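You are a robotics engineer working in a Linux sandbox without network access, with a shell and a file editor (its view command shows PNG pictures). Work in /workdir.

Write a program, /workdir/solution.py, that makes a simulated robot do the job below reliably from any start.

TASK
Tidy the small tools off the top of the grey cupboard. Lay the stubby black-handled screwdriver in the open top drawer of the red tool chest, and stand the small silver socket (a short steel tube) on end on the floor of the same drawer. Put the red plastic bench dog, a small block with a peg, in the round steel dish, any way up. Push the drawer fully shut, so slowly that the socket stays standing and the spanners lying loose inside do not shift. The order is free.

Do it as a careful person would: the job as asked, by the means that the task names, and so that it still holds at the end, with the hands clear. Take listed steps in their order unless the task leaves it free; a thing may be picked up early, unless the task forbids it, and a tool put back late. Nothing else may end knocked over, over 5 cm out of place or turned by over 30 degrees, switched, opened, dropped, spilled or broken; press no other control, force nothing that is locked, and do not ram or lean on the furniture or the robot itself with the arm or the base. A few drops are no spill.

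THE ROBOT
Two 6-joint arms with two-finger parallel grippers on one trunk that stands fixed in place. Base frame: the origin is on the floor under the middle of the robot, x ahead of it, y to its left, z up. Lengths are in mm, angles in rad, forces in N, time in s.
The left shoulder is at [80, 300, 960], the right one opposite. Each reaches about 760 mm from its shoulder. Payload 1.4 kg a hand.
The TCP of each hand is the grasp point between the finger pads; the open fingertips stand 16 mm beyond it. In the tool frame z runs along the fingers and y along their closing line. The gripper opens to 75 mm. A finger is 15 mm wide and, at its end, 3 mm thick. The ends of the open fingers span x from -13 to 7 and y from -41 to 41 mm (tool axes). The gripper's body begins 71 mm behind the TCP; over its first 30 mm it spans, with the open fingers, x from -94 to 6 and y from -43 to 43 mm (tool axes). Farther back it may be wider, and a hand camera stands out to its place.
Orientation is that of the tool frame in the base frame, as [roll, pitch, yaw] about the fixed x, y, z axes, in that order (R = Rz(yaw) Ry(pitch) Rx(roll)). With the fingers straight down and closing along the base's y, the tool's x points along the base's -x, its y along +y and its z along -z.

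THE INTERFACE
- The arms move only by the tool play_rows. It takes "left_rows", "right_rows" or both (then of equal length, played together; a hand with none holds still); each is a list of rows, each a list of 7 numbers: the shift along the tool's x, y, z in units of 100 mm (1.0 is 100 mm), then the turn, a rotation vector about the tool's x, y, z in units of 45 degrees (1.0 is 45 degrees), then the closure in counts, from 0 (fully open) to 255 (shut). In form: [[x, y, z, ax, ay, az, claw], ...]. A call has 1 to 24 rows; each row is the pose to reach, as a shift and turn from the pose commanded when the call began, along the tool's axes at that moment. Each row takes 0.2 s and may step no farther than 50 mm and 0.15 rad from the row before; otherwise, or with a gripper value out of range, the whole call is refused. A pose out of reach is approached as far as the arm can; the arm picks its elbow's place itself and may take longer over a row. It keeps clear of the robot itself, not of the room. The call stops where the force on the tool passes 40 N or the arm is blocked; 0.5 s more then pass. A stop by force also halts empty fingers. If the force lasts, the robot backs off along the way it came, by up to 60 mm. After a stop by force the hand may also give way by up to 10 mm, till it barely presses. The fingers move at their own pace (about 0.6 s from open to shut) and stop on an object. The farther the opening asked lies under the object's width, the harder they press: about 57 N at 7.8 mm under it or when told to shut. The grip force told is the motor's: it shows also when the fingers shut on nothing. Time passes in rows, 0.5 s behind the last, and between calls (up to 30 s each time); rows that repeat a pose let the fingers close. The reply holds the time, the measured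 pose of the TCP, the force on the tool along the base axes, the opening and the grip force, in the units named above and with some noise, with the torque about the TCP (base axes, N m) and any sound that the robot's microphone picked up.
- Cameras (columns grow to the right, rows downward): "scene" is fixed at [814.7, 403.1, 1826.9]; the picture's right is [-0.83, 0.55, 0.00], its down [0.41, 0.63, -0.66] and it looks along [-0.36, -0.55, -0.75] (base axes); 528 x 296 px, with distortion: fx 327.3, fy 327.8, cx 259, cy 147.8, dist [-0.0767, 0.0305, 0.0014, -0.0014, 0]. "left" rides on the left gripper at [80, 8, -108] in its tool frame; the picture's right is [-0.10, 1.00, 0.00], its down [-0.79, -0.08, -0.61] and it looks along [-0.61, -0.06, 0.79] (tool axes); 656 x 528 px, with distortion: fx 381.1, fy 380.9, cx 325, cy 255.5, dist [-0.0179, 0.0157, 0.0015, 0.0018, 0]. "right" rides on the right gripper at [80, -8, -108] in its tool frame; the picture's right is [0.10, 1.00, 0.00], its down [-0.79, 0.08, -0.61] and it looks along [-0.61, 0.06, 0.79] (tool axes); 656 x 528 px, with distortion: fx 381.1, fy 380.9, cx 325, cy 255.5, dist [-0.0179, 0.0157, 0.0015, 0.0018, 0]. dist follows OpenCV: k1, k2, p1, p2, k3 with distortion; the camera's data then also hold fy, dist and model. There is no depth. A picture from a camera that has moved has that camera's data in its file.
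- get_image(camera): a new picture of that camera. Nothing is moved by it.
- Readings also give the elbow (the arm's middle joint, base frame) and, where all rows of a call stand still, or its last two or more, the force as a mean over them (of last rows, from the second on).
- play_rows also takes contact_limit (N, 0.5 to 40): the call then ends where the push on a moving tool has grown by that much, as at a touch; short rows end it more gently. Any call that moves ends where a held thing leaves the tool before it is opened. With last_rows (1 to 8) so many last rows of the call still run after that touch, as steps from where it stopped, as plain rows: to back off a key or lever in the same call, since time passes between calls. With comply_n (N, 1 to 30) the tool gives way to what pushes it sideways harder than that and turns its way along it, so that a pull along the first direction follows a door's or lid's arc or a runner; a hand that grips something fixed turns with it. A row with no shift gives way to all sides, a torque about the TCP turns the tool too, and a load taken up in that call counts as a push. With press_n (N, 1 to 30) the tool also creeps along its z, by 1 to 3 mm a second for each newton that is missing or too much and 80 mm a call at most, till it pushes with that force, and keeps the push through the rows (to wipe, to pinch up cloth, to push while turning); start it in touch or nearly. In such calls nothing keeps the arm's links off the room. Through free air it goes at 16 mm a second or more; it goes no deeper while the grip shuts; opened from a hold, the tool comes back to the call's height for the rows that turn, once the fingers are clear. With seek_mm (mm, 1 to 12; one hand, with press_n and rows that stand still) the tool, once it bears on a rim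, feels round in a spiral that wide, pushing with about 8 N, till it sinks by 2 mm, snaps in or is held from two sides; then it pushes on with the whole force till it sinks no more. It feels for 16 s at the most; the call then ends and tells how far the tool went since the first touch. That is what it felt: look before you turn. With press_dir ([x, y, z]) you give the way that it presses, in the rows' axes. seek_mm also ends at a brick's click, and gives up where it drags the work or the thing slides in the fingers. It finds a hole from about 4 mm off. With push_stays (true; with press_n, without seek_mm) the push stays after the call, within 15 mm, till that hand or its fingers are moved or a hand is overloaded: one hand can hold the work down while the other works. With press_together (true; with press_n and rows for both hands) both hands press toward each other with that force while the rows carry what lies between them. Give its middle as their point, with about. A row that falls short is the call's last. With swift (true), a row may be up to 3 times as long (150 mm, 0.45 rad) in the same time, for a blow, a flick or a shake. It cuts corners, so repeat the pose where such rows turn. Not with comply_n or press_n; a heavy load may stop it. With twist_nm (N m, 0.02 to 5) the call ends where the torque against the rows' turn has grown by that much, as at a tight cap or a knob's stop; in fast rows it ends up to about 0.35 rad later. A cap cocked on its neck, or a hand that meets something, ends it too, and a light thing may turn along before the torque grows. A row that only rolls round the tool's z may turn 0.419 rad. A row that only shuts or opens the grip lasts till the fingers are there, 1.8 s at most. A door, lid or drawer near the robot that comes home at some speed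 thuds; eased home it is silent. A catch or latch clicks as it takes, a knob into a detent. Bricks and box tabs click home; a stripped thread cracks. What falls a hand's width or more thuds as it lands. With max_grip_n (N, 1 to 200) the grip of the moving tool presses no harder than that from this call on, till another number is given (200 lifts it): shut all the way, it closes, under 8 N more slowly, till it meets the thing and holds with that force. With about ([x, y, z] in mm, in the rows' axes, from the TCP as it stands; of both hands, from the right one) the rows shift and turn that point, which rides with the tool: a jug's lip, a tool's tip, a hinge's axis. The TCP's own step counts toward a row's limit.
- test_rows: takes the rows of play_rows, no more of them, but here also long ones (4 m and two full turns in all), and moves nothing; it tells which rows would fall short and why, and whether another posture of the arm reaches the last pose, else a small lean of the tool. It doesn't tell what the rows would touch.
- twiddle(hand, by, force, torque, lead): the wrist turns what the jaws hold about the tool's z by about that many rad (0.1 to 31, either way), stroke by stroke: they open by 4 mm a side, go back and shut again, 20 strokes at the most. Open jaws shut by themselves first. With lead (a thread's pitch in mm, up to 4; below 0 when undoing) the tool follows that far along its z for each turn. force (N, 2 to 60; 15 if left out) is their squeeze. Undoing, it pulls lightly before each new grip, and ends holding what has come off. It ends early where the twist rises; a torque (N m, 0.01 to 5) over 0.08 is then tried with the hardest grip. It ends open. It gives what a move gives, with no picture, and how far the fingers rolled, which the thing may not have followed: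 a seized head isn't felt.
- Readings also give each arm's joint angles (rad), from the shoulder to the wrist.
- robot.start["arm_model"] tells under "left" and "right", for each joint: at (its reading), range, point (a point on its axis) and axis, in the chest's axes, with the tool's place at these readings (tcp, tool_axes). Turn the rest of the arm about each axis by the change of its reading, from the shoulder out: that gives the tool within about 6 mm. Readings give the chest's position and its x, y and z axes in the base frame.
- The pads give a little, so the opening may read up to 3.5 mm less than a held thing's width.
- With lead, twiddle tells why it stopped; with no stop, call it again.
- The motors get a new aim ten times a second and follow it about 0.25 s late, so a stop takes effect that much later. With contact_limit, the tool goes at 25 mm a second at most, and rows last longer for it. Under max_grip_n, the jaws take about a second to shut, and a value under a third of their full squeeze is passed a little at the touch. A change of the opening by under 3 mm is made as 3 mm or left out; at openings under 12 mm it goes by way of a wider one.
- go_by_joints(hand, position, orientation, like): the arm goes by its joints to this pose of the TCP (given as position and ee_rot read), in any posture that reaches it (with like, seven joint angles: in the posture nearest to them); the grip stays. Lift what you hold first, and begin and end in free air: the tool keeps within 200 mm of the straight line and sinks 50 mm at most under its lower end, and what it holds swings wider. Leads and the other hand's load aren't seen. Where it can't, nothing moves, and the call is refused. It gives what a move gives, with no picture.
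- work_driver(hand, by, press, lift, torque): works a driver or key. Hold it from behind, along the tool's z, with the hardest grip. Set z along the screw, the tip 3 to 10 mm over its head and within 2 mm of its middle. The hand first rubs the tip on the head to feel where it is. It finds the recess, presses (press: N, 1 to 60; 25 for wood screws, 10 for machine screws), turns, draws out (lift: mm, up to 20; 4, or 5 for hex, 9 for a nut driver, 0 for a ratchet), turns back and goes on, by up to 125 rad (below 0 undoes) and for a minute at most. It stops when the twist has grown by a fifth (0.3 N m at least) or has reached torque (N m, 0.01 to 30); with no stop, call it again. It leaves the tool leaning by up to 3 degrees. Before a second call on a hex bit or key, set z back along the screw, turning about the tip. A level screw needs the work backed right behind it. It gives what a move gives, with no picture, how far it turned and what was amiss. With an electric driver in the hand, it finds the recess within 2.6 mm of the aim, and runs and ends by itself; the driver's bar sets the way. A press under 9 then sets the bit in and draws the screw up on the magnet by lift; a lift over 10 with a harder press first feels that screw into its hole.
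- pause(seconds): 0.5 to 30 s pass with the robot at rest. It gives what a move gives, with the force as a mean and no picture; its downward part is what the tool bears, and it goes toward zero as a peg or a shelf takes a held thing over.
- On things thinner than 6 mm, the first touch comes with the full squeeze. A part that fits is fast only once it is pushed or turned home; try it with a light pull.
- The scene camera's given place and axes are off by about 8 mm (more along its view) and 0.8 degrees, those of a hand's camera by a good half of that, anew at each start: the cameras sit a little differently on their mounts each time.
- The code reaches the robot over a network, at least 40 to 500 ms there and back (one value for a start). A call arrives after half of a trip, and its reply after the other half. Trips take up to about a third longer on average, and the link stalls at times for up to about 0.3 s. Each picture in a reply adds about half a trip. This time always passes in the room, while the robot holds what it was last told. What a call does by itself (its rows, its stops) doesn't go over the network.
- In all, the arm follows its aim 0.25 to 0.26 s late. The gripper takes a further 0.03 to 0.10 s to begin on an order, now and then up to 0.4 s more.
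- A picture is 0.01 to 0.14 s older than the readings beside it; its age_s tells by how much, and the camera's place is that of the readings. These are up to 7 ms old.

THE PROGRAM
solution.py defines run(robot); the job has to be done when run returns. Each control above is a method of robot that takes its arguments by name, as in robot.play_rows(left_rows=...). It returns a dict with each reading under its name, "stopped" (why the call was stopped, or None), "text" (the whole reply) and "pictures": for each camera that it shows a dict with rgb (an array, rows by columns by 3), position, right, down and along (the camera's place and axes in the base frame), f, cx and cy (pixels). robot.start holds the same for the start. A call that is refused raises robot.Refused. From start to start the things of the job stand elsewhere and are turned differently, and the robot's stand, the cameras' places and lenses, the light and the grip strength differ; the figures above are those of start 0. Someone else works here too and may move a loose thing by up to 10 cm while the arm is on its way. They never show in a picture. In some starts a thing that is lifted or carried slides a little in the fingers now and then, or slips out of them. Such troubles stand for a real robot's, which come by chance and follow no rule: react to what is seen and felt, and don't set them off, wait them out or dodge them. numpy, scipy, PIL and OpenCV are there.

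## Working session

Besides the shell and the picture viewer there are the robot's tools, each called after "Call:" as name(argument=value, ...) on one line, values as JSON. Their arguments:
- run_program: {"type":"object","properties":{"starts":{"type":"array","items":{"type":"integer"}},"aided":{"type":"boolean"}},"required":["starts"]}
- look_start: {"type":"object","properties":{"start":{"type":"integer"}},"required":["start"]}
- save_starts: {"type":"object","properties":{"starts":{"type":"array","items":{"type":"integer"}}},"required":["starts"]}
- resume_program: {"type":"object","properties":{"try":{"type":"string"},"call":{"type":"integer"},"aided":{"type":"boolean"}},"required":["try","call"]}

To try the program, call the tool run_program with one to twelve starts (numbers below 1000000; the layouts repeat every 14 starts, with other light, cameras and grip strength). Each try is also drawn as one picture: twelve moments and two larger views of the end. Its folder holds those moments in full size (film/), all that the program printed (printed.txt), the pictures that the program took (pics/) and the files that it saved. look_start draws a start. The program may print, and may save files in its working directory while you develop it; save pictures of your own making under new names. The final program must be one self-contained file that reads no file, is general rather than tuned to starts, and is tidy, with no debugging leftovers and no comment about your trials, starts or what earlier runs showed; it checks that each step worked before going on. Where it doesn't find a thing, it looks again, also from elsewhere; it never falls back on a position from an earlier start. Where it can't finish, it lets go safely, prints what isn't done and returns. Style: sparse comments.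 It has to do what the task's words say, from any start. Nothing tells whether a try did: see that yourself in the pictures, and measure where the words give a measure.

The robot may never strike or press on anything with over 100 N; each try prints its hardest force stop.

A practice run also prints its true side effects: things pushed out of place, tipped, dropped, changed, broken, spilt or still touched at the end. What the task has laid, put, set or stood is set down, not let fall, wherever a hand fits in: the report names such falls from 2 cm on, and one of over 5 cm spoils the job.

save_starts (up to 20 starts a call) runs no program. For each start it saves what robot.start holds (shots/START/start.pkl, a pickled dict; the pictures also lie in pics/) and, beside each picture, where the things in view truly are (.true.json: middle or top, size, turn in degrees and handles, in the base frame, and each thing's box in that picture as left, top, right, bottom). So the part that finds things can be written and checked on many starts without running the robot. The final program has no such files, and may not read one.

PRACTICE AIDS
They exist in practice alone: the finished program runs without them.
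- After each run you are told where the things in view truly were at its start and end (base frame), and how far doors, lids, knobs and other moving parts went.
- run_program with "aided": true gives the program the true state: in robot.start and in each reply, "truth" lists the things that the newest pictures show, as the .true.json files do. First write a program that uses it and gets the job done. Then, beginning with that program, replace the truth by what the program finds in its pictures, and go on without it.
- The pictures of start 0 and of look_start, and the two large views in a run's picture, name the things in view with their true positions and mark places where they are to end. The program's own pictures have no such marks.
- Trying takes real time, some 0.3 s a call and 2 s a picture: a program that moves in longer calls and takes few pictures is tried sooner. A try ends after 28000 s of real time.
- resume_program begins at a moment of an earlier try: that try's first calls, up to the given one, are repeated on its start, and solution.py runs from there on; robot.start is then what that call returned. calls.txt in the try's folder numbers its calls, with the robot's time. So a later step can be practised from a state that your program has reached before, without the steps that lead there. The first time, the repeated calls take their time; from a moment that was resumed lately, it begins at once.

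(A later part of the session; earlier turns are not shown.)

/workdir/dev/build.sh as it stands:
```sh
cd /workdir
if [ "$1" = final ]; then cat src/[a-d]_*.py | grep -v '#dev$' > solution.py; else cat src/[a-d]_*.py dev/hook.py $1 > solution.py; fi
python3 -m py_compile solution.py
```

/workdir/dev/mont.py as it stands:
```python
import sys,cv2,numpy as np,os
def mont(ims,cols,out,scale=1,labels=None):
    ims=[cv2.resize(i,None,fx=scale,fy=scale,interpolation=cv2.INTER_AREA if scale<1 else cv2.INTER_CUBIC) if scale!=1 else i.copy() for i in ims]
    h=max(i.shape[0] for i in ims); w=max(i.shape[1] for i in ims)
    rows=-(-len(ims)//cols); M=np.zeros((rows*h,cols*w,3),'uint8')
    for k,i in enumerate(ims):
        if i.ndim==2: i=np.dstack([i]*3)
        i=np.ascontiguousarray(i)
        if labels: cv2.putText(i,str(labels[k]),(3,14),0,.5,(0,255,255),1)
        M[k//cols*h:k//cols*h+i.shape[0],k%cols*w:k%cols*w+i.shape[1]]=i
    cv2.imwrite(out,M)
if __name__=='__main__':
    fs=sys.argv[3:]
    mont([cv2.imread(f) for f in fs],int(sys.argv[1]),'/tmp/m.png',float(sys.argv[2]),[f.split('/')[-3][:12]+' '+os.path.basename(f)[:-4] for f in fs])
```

Call:
run_program(starts=[110,111,112,113,114,115,116])

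```text
start 110: the program ran to its end; ended at 323 s after 168 calls; force stops 0; side effects: none; picture: runs/024_start110/film.png
truly, at the start (base frame, mm): thirteen millimetre socket middle [545.0, -147.0, 914.0], turned -23.0 degrees; top tool chest drawer inside top [409.0, -750.0, 852.0], turned -90.0 degrees; stubby screwdriver middle [608.0, -247.0, 916.0], turned -96.0 degrees; bench dog middle [633.0, -99.0, 920.0], turned -65.0 degrees; steel parts dish middle [518.0, 99.0, 921.0], turned 24.0 degrees; top tool chest drawer middle [319.0, -750.0, 872.0], slid to 250.0 (shut 0.0, open 375.0); ten millimetre spanner middle [270.0, -530.0, 855.0], turned -40.0 degrees; ten millimetre socket middle [529.0, -530.0, 773.0], turned -180.0 degrees; measuring jug middle [588.0, 315.0, 972.0], turned -120.0 degrees; shop towel middle [627.0, -601.0, 961.0], its own corners [[764.0, -446.0, 961.0], [483.0, -463.0, 961.0], [495.0, -747.0, 962.0], [776.0, -730.0, 961.0]], 100% lying open; twelve millimetre spanner middle [359.0, -700.0, 856.0], turned -179.0 degrees; right cupboard door middle [457.0, -155.0, 470.0], turned to 0.0 degrees (shut 0.0, open 105.0)
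truly, at the end (base frame, mm): bench dog middle [514.0, 95.0, 935.0], turned -56.0 degrees; steel parts dish middle [518.0, 99.0, 921.0], turned 24.0 degrees; top tool chest drawer middle [569.0, -750.0, 872.0], slid to -0.0 (shut 0.0, open 375.0); shop towel middle [627.0, -601.0, 961.0], its own corners [[764.0, -446.0, 961.0], [483.0, -463.0, 961.0], [495.0, -747.0, 962.0], [776.0, -730.0, 961.0]], 100% lying open; measuring jug middle [588.0, 315.0, 972.0], turned -120.0 degrees; second tool chest drawer middle [569.0, -750.0, 779.0], slid to 0.0 (shut 0.0, open 375.0)
truly, parts that move: top tool chest drawer slides from 0 (shut) to 375 (open) mm: 250 at the start, -0 to 250 on the way, -0 at the end; right cupboard door turns from 0 (shut) to 105 (open) degrees: 0 at the start, 0 to 0 on the way, 0 at the end; bottom third parts cabinet drawer slides from 0 (shut) to 125 (open) mm: 0 at the start, 0 to 0 on the way, 0 at the end; second tool chest drawer slides from 0 (shut) to 375 (open) mm: 0 at the start, 0 to 0 on the way, 0 at the end; bottom right parts cabinet drawer slides from 0 (shut) to 125 (open) mm: 0 at the start, 0 to 0 on the way, 0 at the end; bottom left parts cabinet drawer slides from 0 (shut) to 125 (open) mm: 0 at the start, 0 to 0 on the way, 0 at the end; third tool chest drawer slides from 0 (shut) to 375 (open) mm: 0 at the start, 0 to 0 on the way, 0 at the end; fourth tool chest drawer slides from 0 (shut) to 375 (open) mm: 0 at the start, 0 to 0 on the way, 0 at the end

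start 111: the program ran to its end; ended at 276 s after 151 calls; force stops 0; side effects: none; picture: runs/024_start111/film.png
truly, at the start (base frame, mm): thirteen millimetre socket middle [607.0, -189.0, 914.0], turned 161.0 degrees; top tool chest drawer inside top [509.0, -700.0, 852.0], turned -90.0 degrees; stubby screwdriver middle [699.0, -218.0, 916.0], turned -153.0 degrees; bench dog middle [663.0, -76.0, 920.0], turned -144.0 degrees; steel parts dish middle [661.0, 65.0, 921.0], turned -95.0 degrees; top tool chest drawer middle [419.0, -700.0, 872.0], slid to 250.0 (shut 0.0, open 375.0); ten millimetre spanner middle [484.0, -448.0, 855.0], turned -3.0 degrees; measuring jug middle [688.0, 268.0, 972.0], turned -120.0 degrees; twelve millimetre spanner middle [459.0, -650.0, 856.0], turned -179.0 degrees; shop towel middle [727.0, -551.0, 961.0], its own corners [[864.0, -396.0, 961.0], [583.0, -413.0, 961.0], [595.0, -697.0, 962.0], [876.0, -680.0, 961.0]], 100% lying open; fourteen millimetre spanner middle [459.0, -735.0, 856.0], turned -180.0 degrees; left cupboard door middle [557.0, 245.0, 470.0], turned to 0.0 degrees (shut 0.0, open 105.0)
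truly, at the end (base frame, mm): bench dog middle [661.0, 57.0, 935.0], turned -152.0 degrees; steel parts dish middle [661.0, 65.0, 921.0], turned -95.0 degrees; top tool chest drawer middle [669.0, -700.0, 872.0], slid to -0.0 (shut 0.0, open 375.0); shop towel middle [727.0, -551.0, 961.0], its own corners [[864.0, -396.0, 961.0], [583.0, -413.0, 961.0], [595.0, -697.0, 962.0], [876.0, -680.0, 961.0]], 100% lying open; measuring jug middle [688.0, 268.0, 972.0], turned -120.0 degrees; second tool chest drawer middle [669.0, -700.0, 779.0], slid to 0.0 (shut 0.0, open 375.0); third tool chest drawer middle [669.0, -700.0, 685.0], slid to 0.0 (shut 0.0, open 375.0); left cupboard door middle [557.0, 245.0, 470.0], turned to 0.0 degrees (shut 0.0, open 105.0)
truly, parts that move: top tool chest drawer slides from 0 (shut) to 375 (open) mm: 250 at the start, -0 to 250 on the way, -0 at the end; left cupboard door turns from 0 (shut) to 105 (open) degrees: 0 at the start, 0 to 0 on the way, 0 at the end; bottom right parts cabinet drawer slides from 0 (shut) to 125 (open) mm: 0 at the start, 0 to 0 on the way, 0 at the end; bottom third parts cabinet drawer slides from 0 (shut) to 125 (open) mm: 0 at the start, 0 to 0 on the way, 0 at the end; bottom second parts cabinet drawer slides from 0 (shut) to 125 (open) mm: 0 at the start, 0 to 0 on the way, 0 at the end; third right parts cabinet drawer slides from 0 (shut) to 125 (open) mm: 0 at the start, 0 to 0 on the way, 0 at the end; third third parts cabinet drawer slides from 0 (shut) to 125 (open) mm: 0 at the start, 0 to 0 on the way, 0 at the end; bottom left parts cabinet drawer slides from 0 (shut) to 125 (open) mm: 0 at the start, 0 to 0 on the way, 0 at the end

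start 112: the program ran to its end; ended at 344 s after 190 calls; force stops 0; side effects: none; picture: runs/024_start112/film.png
truly, at the start (base frame, mm): thirteen millimetre socket middle [519.0, -277.0, 914.0], turned -14.0 degrees; top tool chest drawer inside top [459.0, -750.0, 852.0], turned -90.0 degrees; stubby screwdriver middle [676.0, -233.0, 916.0], turned 27.0 degrees; bench dog middle [522.0, -202.0, 920.0], turned -118.0 degrees; steel parts dish middle [587.0, -10.0, 921.0], turned 1.0 degrees; top tool chest drawer middle [369.0, -750.0, 872.0], slid to 250.0 (shut 0.0, open 375.0); ten millimetre spanner middle [317.0, -506.0, 855.0], turned -36.0 degrees; measuring jug middle [671.0, 240.0, 972.0], turned -120.0 degrees; twelve millimetre spanner middle [409.0, -700.0, 856.0], turned -179.0 degrees; fourteen millimetre spanner middle [409.0, -785.0, 856.0], turned -180.0 degrees; seventeen millimetre spanner middle [409.0, -870.0, 857.0], turned 178.0 degrees; left cupboard door middle [507.0, 195.0, 470.0], turned to 0.0 degrees (shut 0.0, open 105.0)
truly, at the end (base frame, mm): bench dog middle [581.0, -19.0, 934.0], turned -148.0 degrees; steel parts dish middle [578.0, -13.0, 921.0], turned 13.0 degrees; top tool chest drawer middle [619.0, -750.0, 872.0], slid to -0.0 (shut 0.0, open 375.0); shop towel middle [677.0, -601.0, 961.0], its own corners [[814.0, -446.0, 961.0], [533.0, -463.0, 961.0], [545.0, -747.0, 962.0], [826.0, -730.0, 961.0]], 100% lying open; measuring jug middle [671.0, 240.0, 972.0], turned -120.0 degrees; second tool chest drawer middle [619.0, -750.0, 779.0], slid to 0.0 (shut 0.0, open 375.0); left cupboard door middle [507.0, 195.0, 470.0], turned to 0.0 degrees (shut 0.0, open 105.0)
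truly, parts that move: top tool chest drawer slides from 0 (shut) to 375 (open) mm: 250 at the start, -0 to 250 on the way, -0 at the end; left cupboard door turns from 0 (shut) to 105 (open) degrees: 0 at the start, 0 to 0 on the way, 0 at the end; second tool chest drawer slides from 0 (shut) to 375 (open) mm: 0 at the start, 0 to 0 on the way, 0 at the end; bottom right parts cabinet drawer slides from 0 (shut) to 125 (open) mm: 0 at the start, 0 to 0 on the way, 0 at the end; bottom third parts cabinet drawer slides from 0 (shut) to 125 (open) mm: 0 at the start, 0 to 0 on the way, 0 at the end; bottom second parts cabinet drawer slides from 0 (shut) to 125 (open) mm: 0 at the start, 0 to 0 on the way, 0 at the end; third right parts cabinet drawer slides from 0 (shut) to 125 (open) mm: 0 at the start, 0 to 0 on the way, 0 at the end; third third parts cabinet drawer slides from 0 (shut) to 125 (open) mm: 0 at the start, 0 to 0 on the way, 0 at the end

start 113: the program ran to its end; ended at 316 s after 163 calls; force stops 0; side effects: none; picture: runs/024_start113/film.png
truly, at the start (base frame, mm): thirteen millimetre socket middle [526.0, -172.0, 914.0], turned 13.0 degrees; top tool chest drawer inside top [459.0, -700.0, 852.0], turned -90.0 degrees; stubby screwdriver middle [648.0, -263.0, 916.0], turned -164.0 degrees; bench dog middle [573.0, -52.0, 920.0], turned 123.0 degrees; steel parts dish middle [607.0, 97.0, 921.0], turned -11.0 degrees; top tool chest drawer middle [369.0, -700.0, 872.0], slid to 250.0 (shut 0.0, open 375.0); ten millimetre spanner middle [404.0, -416.0, 855.0], turned -173.0 degrees; measuring jug middle [638.0, 321.0, 972.0], turned -120.0 degrees; twelve millimetre spanner middle [409.0, -650.0, 856.0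], turned -179.0 degrees; left cupboard door middle [507.0, 245.0, 470.0], turned to 0.0 degrees (shut 0.0, open 105.0); motor oil bottle middle [828.0, 350.0, 1011.0], turned -90.0 degrees; fourteen millimetre spanner middle [409.0, -735.0, 856.0], turned -180.0 degrees
truly, at the end (base frame, mm): bench dog middle [604.0, 97.0, 935.0], turned 124.0 degrees; steel parts dish middle [607.0, 97.0, 921.0], turned -11.0 degrees; top tool chest drawer middle [619.0, -700.0, 872.0], slid to -0.0 (shut 0.0, open 375.0); measuring jug middle [638.0, 321.0, 972.0], turned -120.0 degrees; shop towel middle [677.0, -551.0, 961.0], its own corners [[814.0, -396.0, 961.0], [533.0, -413.0, 961.0], [545.0, -697.0, 962.0], [826.0, -680.0, 961.0]], 100% lying open; second tool chest drawer middle [619.0, -700.0, 779.0], slid to 0.0 (shut 0.0, open 375.0); left cupboard door middle [507.0, 245.0, 470.0], turned to 0.0 degrees (shut 0.0, open 105.0); third tool chest drawer middle [619.0, -700.0, 685.0], slid to 0.0 (shut 0.0, open 375.0); motor oil bottle middle [828.0, 350.0, 1011.0], turned -90.0 degrees
truly, parts that move: top tool chest drawer slides from 0 (shut) to 375 (open) mm: 250 at the start, -0 to 250 on the way, -0 at the end; left cupboard door turns from 0 (shut) to 105 (open) degrees: 0 at the start, 0 to 0 on the way, 0 at the end; bottom right parts cabinet drawer slides from 0 (shut) to 125 (open) mm: 0 at the start, 0 to 0 on the way, 0 at the end; bottom third parts cabinet drawer slides from 0 (shut) to 125 (open) mm: 0 at the start, 0 to 0 on the way, 0 at the end; third right parts cabinet drawer slides from 0 (shut) to 125 (open) mm: 0 at the start, 0 to 0 on the way, 0 at the end; bottom second parts cabinet drawer slides from 0 (shut) to 125 (open) mm: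 0 at the start, 0 to 0 on the way, 0 at the end; third third parts cabinet drawer slides from 0 (shut) to 125 (open) mm: 0 at the start, 0 to 0 on the way, 0 at the end; second right parts cabinet drawer slides from 0 (shut) to 125 (open) mm: 0 at the start, 0 to 0 on the way, 0 at the end

start 114: the program ran to its end; ended at 487 s after 219 calls; force stops 0; side effects: none; picture: runs/024_start114/film.png
truly, at the start (base frame, mm): thirteen millimetre socket middle [511.0, -151.0, 914.0], turned -166.0 degrees; top tool chest drawer inside top [459.0, -700.0, 852.0], turned -90.0 degrees; stubby screwdriver middle [663.0, -216.0, 916.0], turned 109.0 degrees; bench dog middle [697.0, -35.0, 920.0], turned 71.0 degrees; steel parts dish middle [624.0, 80.0, 921.0], turned 180.0 degrees; top tool chest drawer middle [369.0, -700.0, 872.0], slid to 250.0 (shut 0.0, open 375.0); measuring jug middle [682.0, 290.0, 972.0], turned -120.0 degrees; twelve millimetre spanner middle [409.0, -650.0, 856.0], turned -179.0 degrees; left cupboard door middle [507.0, 245.0, 470.0], turned to 0.0 degrees (shut 0.0, open 105.0); fourteen millimetre spanner middle [409.0, -735.0, 856.0], turned -180.0 degrees; motor oil bottle middle [828.0, 350.0, 1011.0], turned -90.0 degrees
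truly, at the end (base frame, mm): bench dog middle [609.0, 65.0, 931.0], turned 39.0 degrees; steel parts dish middle [624.0, 80.0, 921.0], turned -180.0 degrees; top tool chest drawer middle [619.0, -700.0, 872.0], slid to -0.0 (shut 0.0, open 375.0); shop towel middle [677.0, -551.0, 961.0], its own corners [[814.0, -396.0, 961.0], [533.0, -413.0, 961.0], [545.0, -697.0, 962.0], [826.0, -680.0, 961.0]], 100% lying open; measuring jug middle [682.0, 290.0, 972.0], turned -120.0 degrees; second tool chest drawer middle [619.0, -700.0, 779.0], slid to 0.0 (shut 0.0, open 375.0); left cupboard door middle [507.0, 245.0, 470.0], turned to 0.0 degrees (shut 0.0, open 105.0); third tool chest drawer middle [619.0, -700.0, 685.0], slid to 0.0 (shut 0.0, open 375.0); motor oil bottle middle [828.0, 350.0, 1011.0], turned -90.0 degrees
truly, parts that move: top tool chest drawer slides from 0 (shut) to 375 (open) mm: 250 at the start, -0 to 250 on the way, -0 at the end; left cupboard door turns from 0 (shut) to 105 (open) degrees: 0 at the start, 0 to 0 on the way, 0 at the end; bottom right parts cabinet drawer slides from 0 (shut) to 125 (open) mm: 0 at the start, 0 to 0 on the way, 0 at the end; bottom third parts cabinet drawer slides from 0 (shut) to 125 (open) mm: 0 at the start, 0 to 0 on the way, 0 at the end; third right parts cabinet drawer slides from 0 (shut) to 125 (open) mm: 0 at the start, 0 to 0 on the way, 0 at the end; bottom second parts cabinet drawer slides from 0 (shut) to 125 (open) mm: 0 at the start, 0 to 0 on the way, 0 at the end; third third parts cabinet drawer slides from 0 (shut) to 125 (open) mm: 0 at the start, 0 to 0 on the way, 0 at the end; third second parts cabinet drawer slides from 0 (shut) to 125 (open) mm: 0 at the start, 0 to 0 on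 the way, 0 at the end

start 115: the program ran to its end; ended at 526 s after 253 calls; force stops 0; side effects: none; picture: runs/024_start115/film.png
truly, at the start (base frame, mm): thirteen millimetre socket middle [514.0, -282.0, 914.0], turned -127.0 degrees; top tool chest drawer inside top [409.0, -700.0, 852.0], turned -90.0 degrees; stubby screwdriver middle [659.0, -213.0, 916.0], turned -119.0 degrees; bench dog middle [555.0, -22.0, 920.0], turned 87.0 degrees; steel parts dish middle [537.0, 128.0, 921.0], turned 105.0 degrees; top tool chest drawer middle [319.0, -700.0, 872.0], slid to 250.0 (shut 0.0, open 375.0); ten millimetre spanner middle [299.0, -469.0, 855.0], turned 81.0 degrees; measuring jug middle [588.0, 349.0, 972.0], turned -120.0 degrees; twelve millimetre spanner middle [359.0, -650.0, 856.0], turned -179.0 degrees; shop towel middle [627.0, -551.0, 961.0], its own corners [[764.0, -396.0, 961.0], [483.0, -413.0, 961.0], [495.0, -697.0, 962.0], [776.0, -680.0, 961.0]], 100% lying open; fourteen millimetre spanner middle [359.0, -735.0, 856.0], turned -180.0 degrees; left cupboard door middle [457.0, 245.0, 470.0], turned to 0.0 degrees (shut 0.0, open 105.0)
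truly, at the end (base frame, mm): thirteen millimetre socket middle [514.0, -282.0, 914.0], turned -127.0 degrees; bench dog middle [538.0, 132.0, 935.0], turned 127.0 degrees; steel parts dish middle [537.0, 128.0, 921.0], turned 105.0 degrees; top tool chest drawer middle [569.0, -700.0, 872.0], slid to -0.0 (shut 0.0, open 375.0); shop towel middle [627.0, -551.0, 961.0], its own corners [[764.0, -396.0, 961.0], [483.0, -413.0, 961.0], [495.0, -697.0, 962.0], [776.0, -680.0, 961.0]], 100% lying open; measuring jug middle [588.0, 349.0, 972.0], turned -120.0 degrees; second tool chest drawer middle [569.0, -700.0, 779.0], slid to 0.0 (shut 0.0, open 375.0); third tool chest drawer middle [569.0, -700.0, 685.0], slid to 0.0 (shut 0.0, open 375.0); left cupboard door middle [457.0, 245.0, 470.0], turned to 0.0 degrees (shut 0.0, open 105.0)
truly, parts that move: top tool chest drawer slides from 0 (shut) to 375 (open) mm: 250 at the start, -0 to 250 on the way, -0 at the end; left cupboard door turns from 0 (shut) to 105 (open) degrees: 0 at the start, 0 to 0 on the way, 0 at the end; bottom right parts cabinet drawer slides from 0 (shut) to 125 (open) mm: 0 at the start, 0 to 0 on the way, 0 at the end; bottom third parts cabinet drawer slides from 0 (shut) to 125 (open) mm: 0 at the start, 0 to 0 on the way, 0 at the end; bottom second parts cabinet drawer slides from 0 (shut) to 125 (open) mm: 0 at the start, 0 to 0 on the way, 0 at the end; third right parts cabinet drawer slides from 0 (shut) to 125 (open) mm: 0 at the start, 0 to 0 on the way, 0 at the end; third third parts cabinet drawer slides from 0 (shut) to 125 (open) mm: 0 at the start, 0 to 0 on the way, 0 at the end; third second parts cabinet drawer slides from 0 (shut) to 125 (open) mm: 0 at the start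, 0 to 0 on the way, 0 at the end
Not done: the socket did not get to its place

start 116: the program ran to its end; ended at 330 s after 155 calls; force stops 0; side effects: none; picture: runs/024_start116/film.png
truly, at the start (base frame, mm): thirteen millimetre socket middle [522.0, -270.0, 914.0], turned -132.0 degrees; top tool chest drawer inside top [459.0, -800.0, 852.0], turned -90.0 degrees; stubby screwdriver middle [681.0, -341.0, 916.0], turned -179.0 degrees; bench dog middle [661.0, -217.0, 920.0], turned -14.0 degrees; steel parts dish middle [569.0, -75.0, 921.0], turned 176.0 degrees; top tool chest drawer middle [369.0, -800.0, 872.0], slid to 250.0 (shut 0.0, open 375.0); ten millimetre spanner middle [317.0, -594.0, 855.0], turned 74.0 degrees; measuring jug middle [638.0, 156.0, 972.0], turned -120.0 degrees; twelve millimetre spanner middle [409.0, -750.0, 856.0], turned -179.0 degrees; fourteen millimetre spanner middle [409.0, -835.0, 856.0], turned -180.0 degrees; motor oil bottle middle [828.0, 250.0, 1011.0], turned -90.0 degrees
truly, at the end (base frame, mm): bench dog middle [564.0, -74.0, 935.0], turned 25.0 degrees; steel parts dish middle [569.0, -75.0, 921.0], turned 176.0 degrees; top tool chest drawer middle [619.0, -800.0, 872.0], slid to -0.0 (shut 0.0, open 375.0); measuring jug middle [638.0, 156.0, 972.0], turned -120.0 degrees; shop towel middle [677.0, -651.0, 961.0], its own corners [[814.0, -496.0, 961.0], [533.0, -513.0, 961.0], [545.0, -797.0, 962.0], [826.0, -780.0, 961.0]], 100% lying open; second tool chest drawer middle [619.0, -800.0, 779.0], slid to 0.0 (shut 0.0, open 375.0); motor oil bottle middle [828.0, 250.0, 1011.0], turned -90.0 degrees
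truly, parts that move: top tool chest drawer slides from 0 (shut) to 375 (open) mm: 250 at the start, -0 to 250 on the way, -0 at the end; second tool chest drawer slides from 0 (shut) to 375 (open) mm: 0 at the start, 0 to 0 on the way, 0 at the end; bottom right parts cabinet drawer slides from 0 (shut) to 125 (open) mm: 0 at the start, 0 to 0 on the way, 0 at the end; bottom third parts cabinet drawer slides from 0 (shut) to 125 (open) mm: 0 at the start, 0 to 0 on the way, 0 at the end; third right parts cabinet drawer slides from 0 (shut) to 125 (open) mm: 0 at the start, 0 to 0 on the way, 0 at the end; bottom second parts cabinet drawer slides from 0 (shut) to 125 (open) mm: 0 at the start, 0 to 0 on the way, 0 at the end; third third parts cabinet drawer slides from 0 (shut) to 125 (open) mm: 0 at the start, 0 to 0 on the way, 0 at the end; third second parts cabinet drawer slides from 0 (shut) to 125 (open) mm: 0 at the start, 0 to 0 on the way, 0 at the end
```

View /workdir/runs/024_start115/film.png

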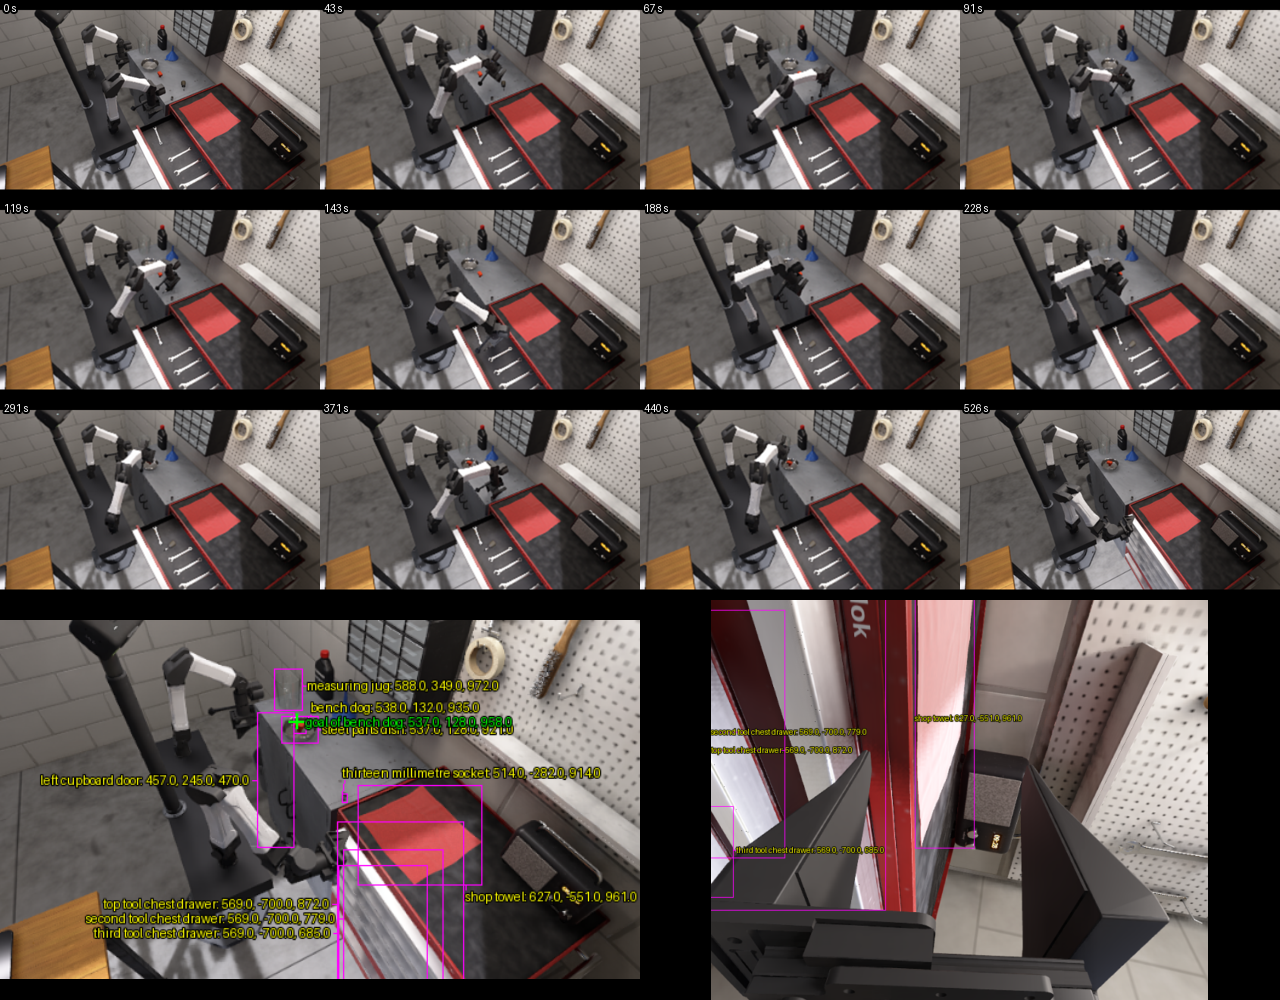

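```bash
cd /workdir && ls runs/024_start115 runs/024_start115/pics | head -100; cat runs/024_start115/calls.txt | cut -c1-110 | sed -n 1,260p | awk '{printf "%s | ", $0} NR%3==0{print ""}' | head -90
```

```text
runs/024_start115:
calls.txt
film
film.png
pics
printed.txt
solution.py

runs/024_start115/pics:
000_left.json
000_left.png
000_right.json
000_right.png
000_scene.json
000_scene.png
005_right.json
005_right.png
007_right.json
007_right.png
009_right.json
009_right.png
012_right.json
012_right.png
014_right.json
014_right.png
017_right.json
017_right.png
019_right.json
019_right.png
022_right.json
022_right.png
025_right.json
025_right.png
028_right.json
028_right.png
031_right.json
031_right.png
033_right.json
033_right.png
035_right.json
035_right.png
041_right.json
041_right.png
060_right.json
060_right.png
063_right.json
063_right.png
066_right.json
066_right.png
069_right.json
069_right.png
071_right.json
071_right.png
073_right.json
073_right.png
080_right.json
080_right.png
097_right.json
097_right.png
100_right.json
100_right.png
102_right.json
102_right.png
104_right.json
104_right.png
107_right.json
107_right.png
109_right.json
109_right.png
111_right.json
111_right.png
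114_right.json
114_right.png
116_right.json
116_right.png
119_right.json
119_right.png
121_right.json
121_right.png
123_right.json
123_right.png
125_right.json
125_right.png
128_right.json
128_right.png
130_right.json
130_right.png
132_right.json
132_right.png
134_right.json
134_right.png
137_right.json
137_right.png
139_right.json
139_right.png
141_right.json
141_right.png
144_right.json
144_right.png
146_right.json
1 2.7 s play_rows | 2 4.8 s play_rows | 3 5.7 s go_by_joints | 
4 5.9 s get_image | 5 7.9 s play_rows | 6 8.1 s get_image | 
7 10.4 s play_rows | 8 10.6 s get_image | 9 15.0 s play_rows | 
10 15.2 s get_image | 11 17.7 s play_rows | 12 18.0 s get_image | 
13 23.1 s play_rows | 14 23.4 s get_image | 15 25.6 s play_rows | 
16 25.8 s get_image | 17 43.2 s play_rows | 18 43.4 s get_image | 
19 55.1 s play_rows | 20 55.4 s get_image | 21 57.3 s play_rows | 
22 58.9 s play_rows | 23 59.1 s get_image | 24 60.8 s play_rows | 
25 61.0 s get_image | 26 62.8 s play_rows | 27 63.0 s get_image | 
28 64.5 s play_rows | 29 64.7 s get_image | 30 66.7 s play_rows | 
31 68.9 s play_rows | 32 74.2 s play_rows | 33 74.4 s get_image | 
34 75.9 s play_rows | 35 77.4 s play_rows | 36 78.8 s play_rows | 
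37 80.1 s play_rows | 38 81.4 s play_rows | 39 82.8 s play_rows | 
40 84.1 s play_rows | 41 85.4 s play_rows | 42 87.0 s play_rows | 
43 88.7 s play_rows | 44 90.6 s play_rows | 45 92.8 s play_rows | 
46 94.5 s play_rows | 47 98.2 s play_rows | 48 98.4 s get_image | 
49 107.7 s play_rows | 50 108.0 s get_image | 51 109.9 s play_rows | 
52 111.4 s play_rows | 53 111.7 s get_image | 54 113.4 s play_rows | 
55 113.6 s get_image | 56 115.3 s play_rows | 57 115.5 s get_image | 
58 117.1 s play_rows | 59 117.3 s get_image | 60 119.4 s play_rows | 
61 121.5 s play_rows | 62 126.8 s play_rows | 63 131.2 s play_rows | 
64 131.4 s get_image | 65 133.1 s play_rows | 66 134.7 s play_rows | 
67 136.1 s play_rows | 68 137.4 s play_rows | 69 138.7 s play_rows | 
70 140.0 s play_rows | 71 141.4 s play_rows | 72 142.9 s play_rows | 
73 144.6 s play_rows | 74 146.5 s play_rows | 75 148.7 s play_rows | 
76 150.4 s play_rows | 77 154.8 s play_rows | 78 155.1 s get_image | 
79 160.2 s play_rows | 80 160.4 s get_image | 81 163.8 s play_rows | 
82 164.0 s get_image | 83 168.2 s play_rows | 84 168.3 s get_image | 
85 177.0 s play_rows | 86 177.2 s get_image | 87 180.0 s play_rows | 
88 180.2 s get_image | 89 183.6 s play_rows | 90 183.8 s get_image | 
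91 187.8 s play_rows | 92 188.1 s get_image | 93 196.7 s play_rows | 
94 196.9 s get_image | 95 199.7 s play_rows | 96 199.9 s get_image | 
97 203.3 s play_rows | 98 203.6 s get_image | 99 206.1 s play_rows | 
100 206.3 s get_image | 101 209.9 s play_rows | 102 210.1 s get_image | 
103 212.9 s play_rows | 104 213.1 s get_image | 105 216.7 s play_rows | 
106 216.9 s get_image | 107 219.8 s play_rows | 108 220.0 s get_image | 
109 223.3 s play_rows | 110 223.5 s get_image | 111 227.6 s play_rows | 
112 227.8 s get_image | 113 236.6 s play_rows | 114 236.8 s get_image | 
115 239.3 s play_rows | 116 239.6 s get_image | 117 242.8 s play_rows | 
118 243.0 s get_image | 119 247.0 s play_rows | 120 247.2 s get_image | 
121 255.7 s play_rows | 122 255.9 s get_image | 123 258.7 s play_rows | 
124 258.9 s get_image | 125 262.4 s play_rows | 126 262.6 s get_image | 
127 266.8 s play_rows | 128 267.0 s get_image | 129 273.5 s play_rows | 
130 273.8 s get_image | 131 275.5 s play_rows | 132 277.0 s play_rows | 
133 277.2 s get_image | 134 278.9 s play_rows | 135 279.1 s get_image | 
136 280.8 s play_rows | 137 281.0 s get_image | 138 282.6 s play_rows | 
139 282.8 s get_image | 140 284.7 s play_rows | 141 286.8 s play_rows | 
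142 291.3 s play_rows | 143 291.5 s get_image | 144 293.1 s play_rows | 
145 294.8 s play_rows | 146 296.1 s play_rows | 147 297.5 s play_rows | 
148 298.8 s play_rows | 149 300.1 s play_rows | 150 301.5 s play_rows | 
151 302.8 s play_rows | 152 304.3 s play_rows | 153 306.0 s play_rows | 
154 307.9 s play_rows | 155 310.2 s play_rows | 156 311.9 s play_rows | 
157 314.0 s play_rows | 158 314.3 s get_image | 159 319.9 s play_rows | 
160 324.4 s play_rows | 161 324.7 s get_image | 162 329.6 s play_rows | 
163 329.8 s get_image | 164 333.0 s play_rows | 165 333.3 s get_image | 
166 337.3 s play_rows | 167 337.5 s get_image | 168 345.5 s play_rows | 
169 345.8 s get_image | 170 348.4 s play_rows | 171 348.7 s get_image | 
172 352.2 s play_rows | 173 352.5 s get_image | 174 355.2 s play_rows | 
175 355.4 s get_image | 176 358.6 s play_rows | 177 358.8 s get_image | 
178 362.8 s play_rows | 179 363.0 s get_image | 180 370.8 s play_rows | 
181 371.0 s get_image | 182 373.7 s play_rows | 183 373.9 s get_image | 
184 377.6 s play_rows | 185 377.8 s get_image | 186 380.5 s play_rows | 
187 380.8 s get_image | 188 384.4 s play_rows | 189 384.6 s get_image | 
190 387.3 s play_rows | 191 387.6 s get_image | 192 390.9 s play_rows | 
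193 391.1 s get_image | 194 395.1 s play_rows | 195 395.4 s get_image | 
196 403.7 s play_rows | 197 403.9 s get_image | 198 406.5 s play_rows | 
199 406.7 s get_image | 200 410.0 s play_rows | 201 410.2 s get_image | 
202 414.3 s play_rows | 203 414.5 s get_image | 204 422.8 s play_rows | 
205 423.0 s get_image | 206 425.8 s play_rows | 207 426.1 s get_image | 
208 429.9 s play_rows | 209 430.1 s get_image | 210 435.7 s play_rows | 
211 435.9 s get_image | 212 439.5 s play_rows | 213 444.9 s play_rows | 
214 449.4 s play_rows | 215 454.0 s play_rows | 216 455.7 s play_rows | 
217 458.1 s play_rows | 218 460.4 s play_rows | 219 462.7 s play_rows | 
220 465.0 s play_rows | 221 467.3 s play_rows | 222 469.7 s play_rows | 
223 472.0 s play_rows | 224 473.7 s play_rows | 225 475.6 s play_rows | 
226 477.7 s play_rows | 227 479.8 s play_rows | 228 481.7 s play_rows | 
229 483.5 s play_rows | 230 484.6 s play_rows | 231 486.9 s play_rows | 
232 488.2 s play_rows | 233 490.1 s play_rows | 234 492.5 s play_rows | 
235 494.6 s play_rows | 236 496.1 s play_rows | 237 497.6 s play_rows | 
238 499.2 s play_rows | 239 500.7 s play_rows | 240 502.2 s play_rows | 
241 504.3 s play_rows | 242 506.0 s play_rows | 243 507.8 s play_rows | 
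244 509.5 s play_rows | 245 511.2 s play_rows | 246 512.9 s play_rows | 
247 514.6 s play_rows | 248 516.3 s play_rows | 249 518.2 s play_rows | 
250 520.0 s play_rows | 251 522.1 s play_rows | 252 523.8 s play_rows | 
253 526.1 s play_rows | 
```

```bash
cd /workdir && python3 - <<'E'
import cv2, numpy as np, glob
fs=sorted(glob.glob('runs/024_start115/pics/*_right.png'))
fs=[f for f in fs if 100<=int(f.split('/')[-1][:3])<=130][:12]
ims=[]
for f in fs:
    im=cv2.imread(f); im=cv2.resize(im,(492,396)); cv2.putText(im,f.split('/')[-1][:3],(5,25),0,.8,(0,255,255),2); ims.append(im)
while len(ims)%4: ims.append(ims[0]*0)
cv2.imwrite('/tmp/m.png',np.vstack([np.hstack(ims[i:i+4]) for i in range(0,len(ims),4)]))
E
cat dev/off2.py | head -60; cat dev/n.sh
```

```text
import sys,pickle,glob,time,json
sys.path.insert(0,'/workdir/dev')
from mont import mont
for _f in sorted(glob.glob('/workdir/src/[a-c]_*.py')): exec(compile(open(_f).read(),_f,'exec'))
np.set_printoptions(suppress=True,linewidth=200,precision=1)
TRUE={SOCKET:'thirteen millimetre socket',SCREWDRIVER:'stubby screwdriver',DOG:'bench dog',DISH:'steel parts dish'}
class Run:
    def __init__(s,name):
        s.name=name; s.L=L=pickle.load(open(f'/workdir/runs/{name}/log.pkl','rb'))
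        files=sorted(glob.glob(f'/workdir/runs/{name}/pics/*_right.png'),key=lambda f:int(f.split('/')[-1].split('_')[0]))
        s.im=[d for d in L if d['tag']=='get_image' and 'right' in d['pictures']]
        s.file={d['n']:f for d,f in zip(s.im,[f for f in files if '/000_' not in f])}; s.reply={d['n']:d for d in L if 'n' in d}
        s.raw={d['view']['n']:d for d in L if d['tag']=='view'}; s.T={}; T={}
        for d in L:
            for t in d.get('truth',[]): T[t['name']]=t
            if 'n' in d: s.T[d['n']]=dict(T)
        h=[T['top tool chest drawer']['handles'][0] for T in s.T.values() if 'top tool chest drawer' in T]
        if h: h=h[0]; s.o=np.array([h[0]-206,h[1]+750,0.])
        s.kin=Kinematics(L[0],'right')
    def cal(s,n):
        c=Calibration(s.kin); c.__dict__.update(s.raw[n]['cal']); return c
    def view(s,n):
        v=View.__new__(View); v.__dict__=dict(s.raw[n]['view']); v.cache={}
        v.rgb=cv2.undistort(cv2.imread(s.file[n])[...,::-1].copy(),v.K,np.array(s.reply[n]['pictures']['right']['dist'],float)).astype('f4'); v.grey=v.rgb.mean(2)
        v.mask_hand(s.raw[n]['cal']['shift']); return v
    def true(s,n,kind):
        t=s.T[n][TRUE[kind]]; p=np.array(t['centre'])-s.o
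        if kind is SCREWDRIVER: p=p-25.5*yaw_turn(t['yaw'])[:,0]
        if kind is DOG: p[2]+=11
        return Thing(kind,p,t['yaw'] if kind.rests[0][1] else 0)
def show(v,gamma=.6): return np.ascontiguousarray(np.uint8((v.rgb[...,::-1]/255)**gamma*255))
def dots(im,uv,col=(0,255,0),r=12):
    for w in uv[np.isfinite(uv).all(-1)]:
        if np.abs(w).max()<3000: cv2.circle(im,np.int32(w*16),r,col,-1,cv2.LINE_AA,4)
def crop(v,p,half,things=(),size=200):
    uv=v.project(p); s=size/2/(half*381/np.linalg.norm(p-v.p))
    A=np.array([[s,0,size/2-s*uv[0]],[0,s,size/2-s*uv[1]]]); im=cv2.warpAffine(show(v),A,(size,size),flags=cv2.INTER_CUBIC)
    for t,col in zip(things,((0,255,0),(255,0,255),(0,255,255))):
        o=outline(v,t)
        if o: dots(im,v.pixels(o[0])@A[:,:2].T+A[:,2],col,10)
    return im
# notes of a try, without the routine lines
grep -v "\] push\|\] down\|travel\|destination\|\] pose" /workdir/runs/$1/notes.txt | sed 's/ cpu[0-9]*//; s/  */ /g; s/screwdriver/sd/; s/bench dog/dog/; s/ tilt 0$//' | awk -v a=${2:-0} -v b=${3:-9999} '{n=substr($1,2)+0; if(n>=a&&n<=b) print}' | cut -c1-${4:-130}
```

View /tmp/m.png

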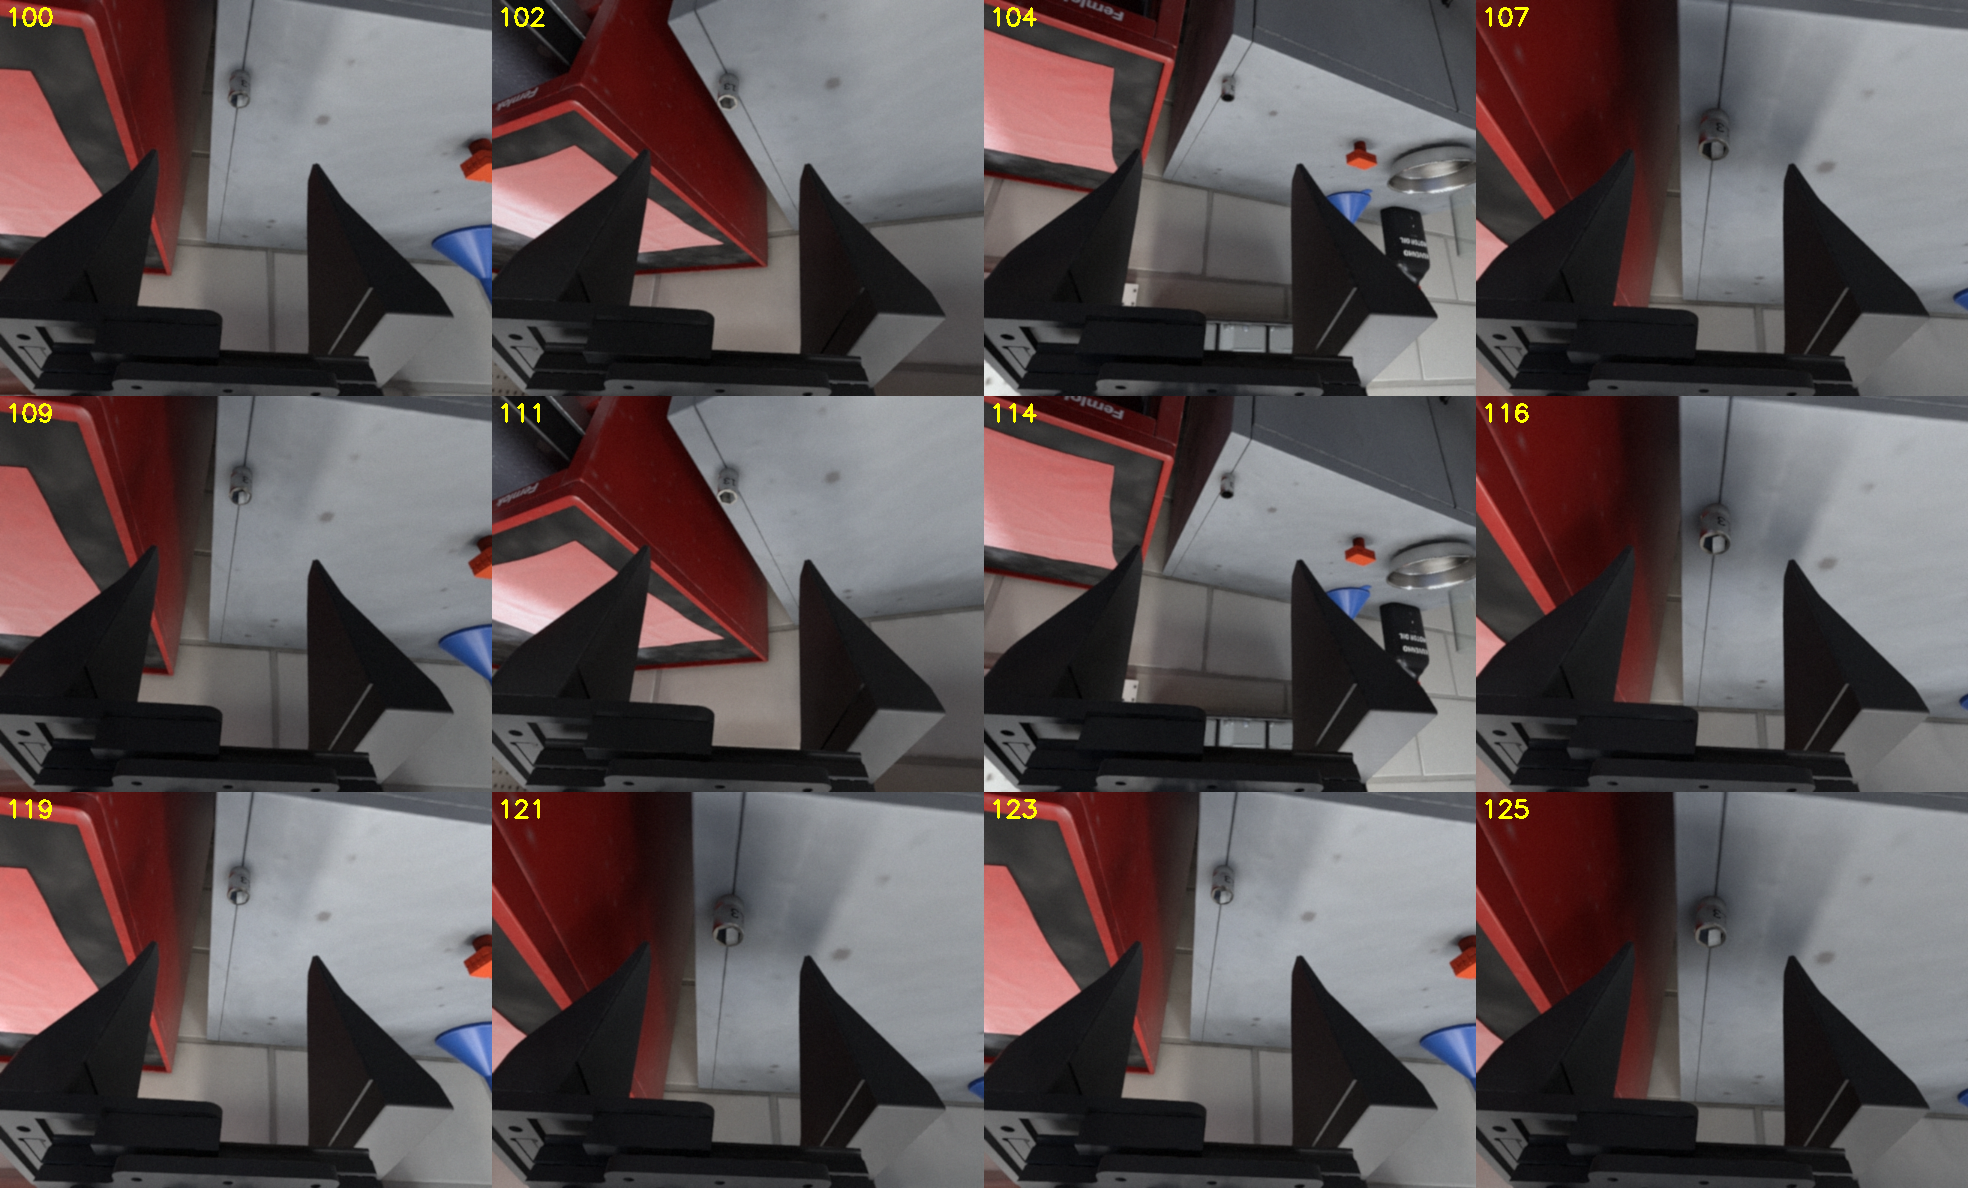

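```bash
cd /workdir && sh dev/build.sh && echo ok
```

```text
ok
```

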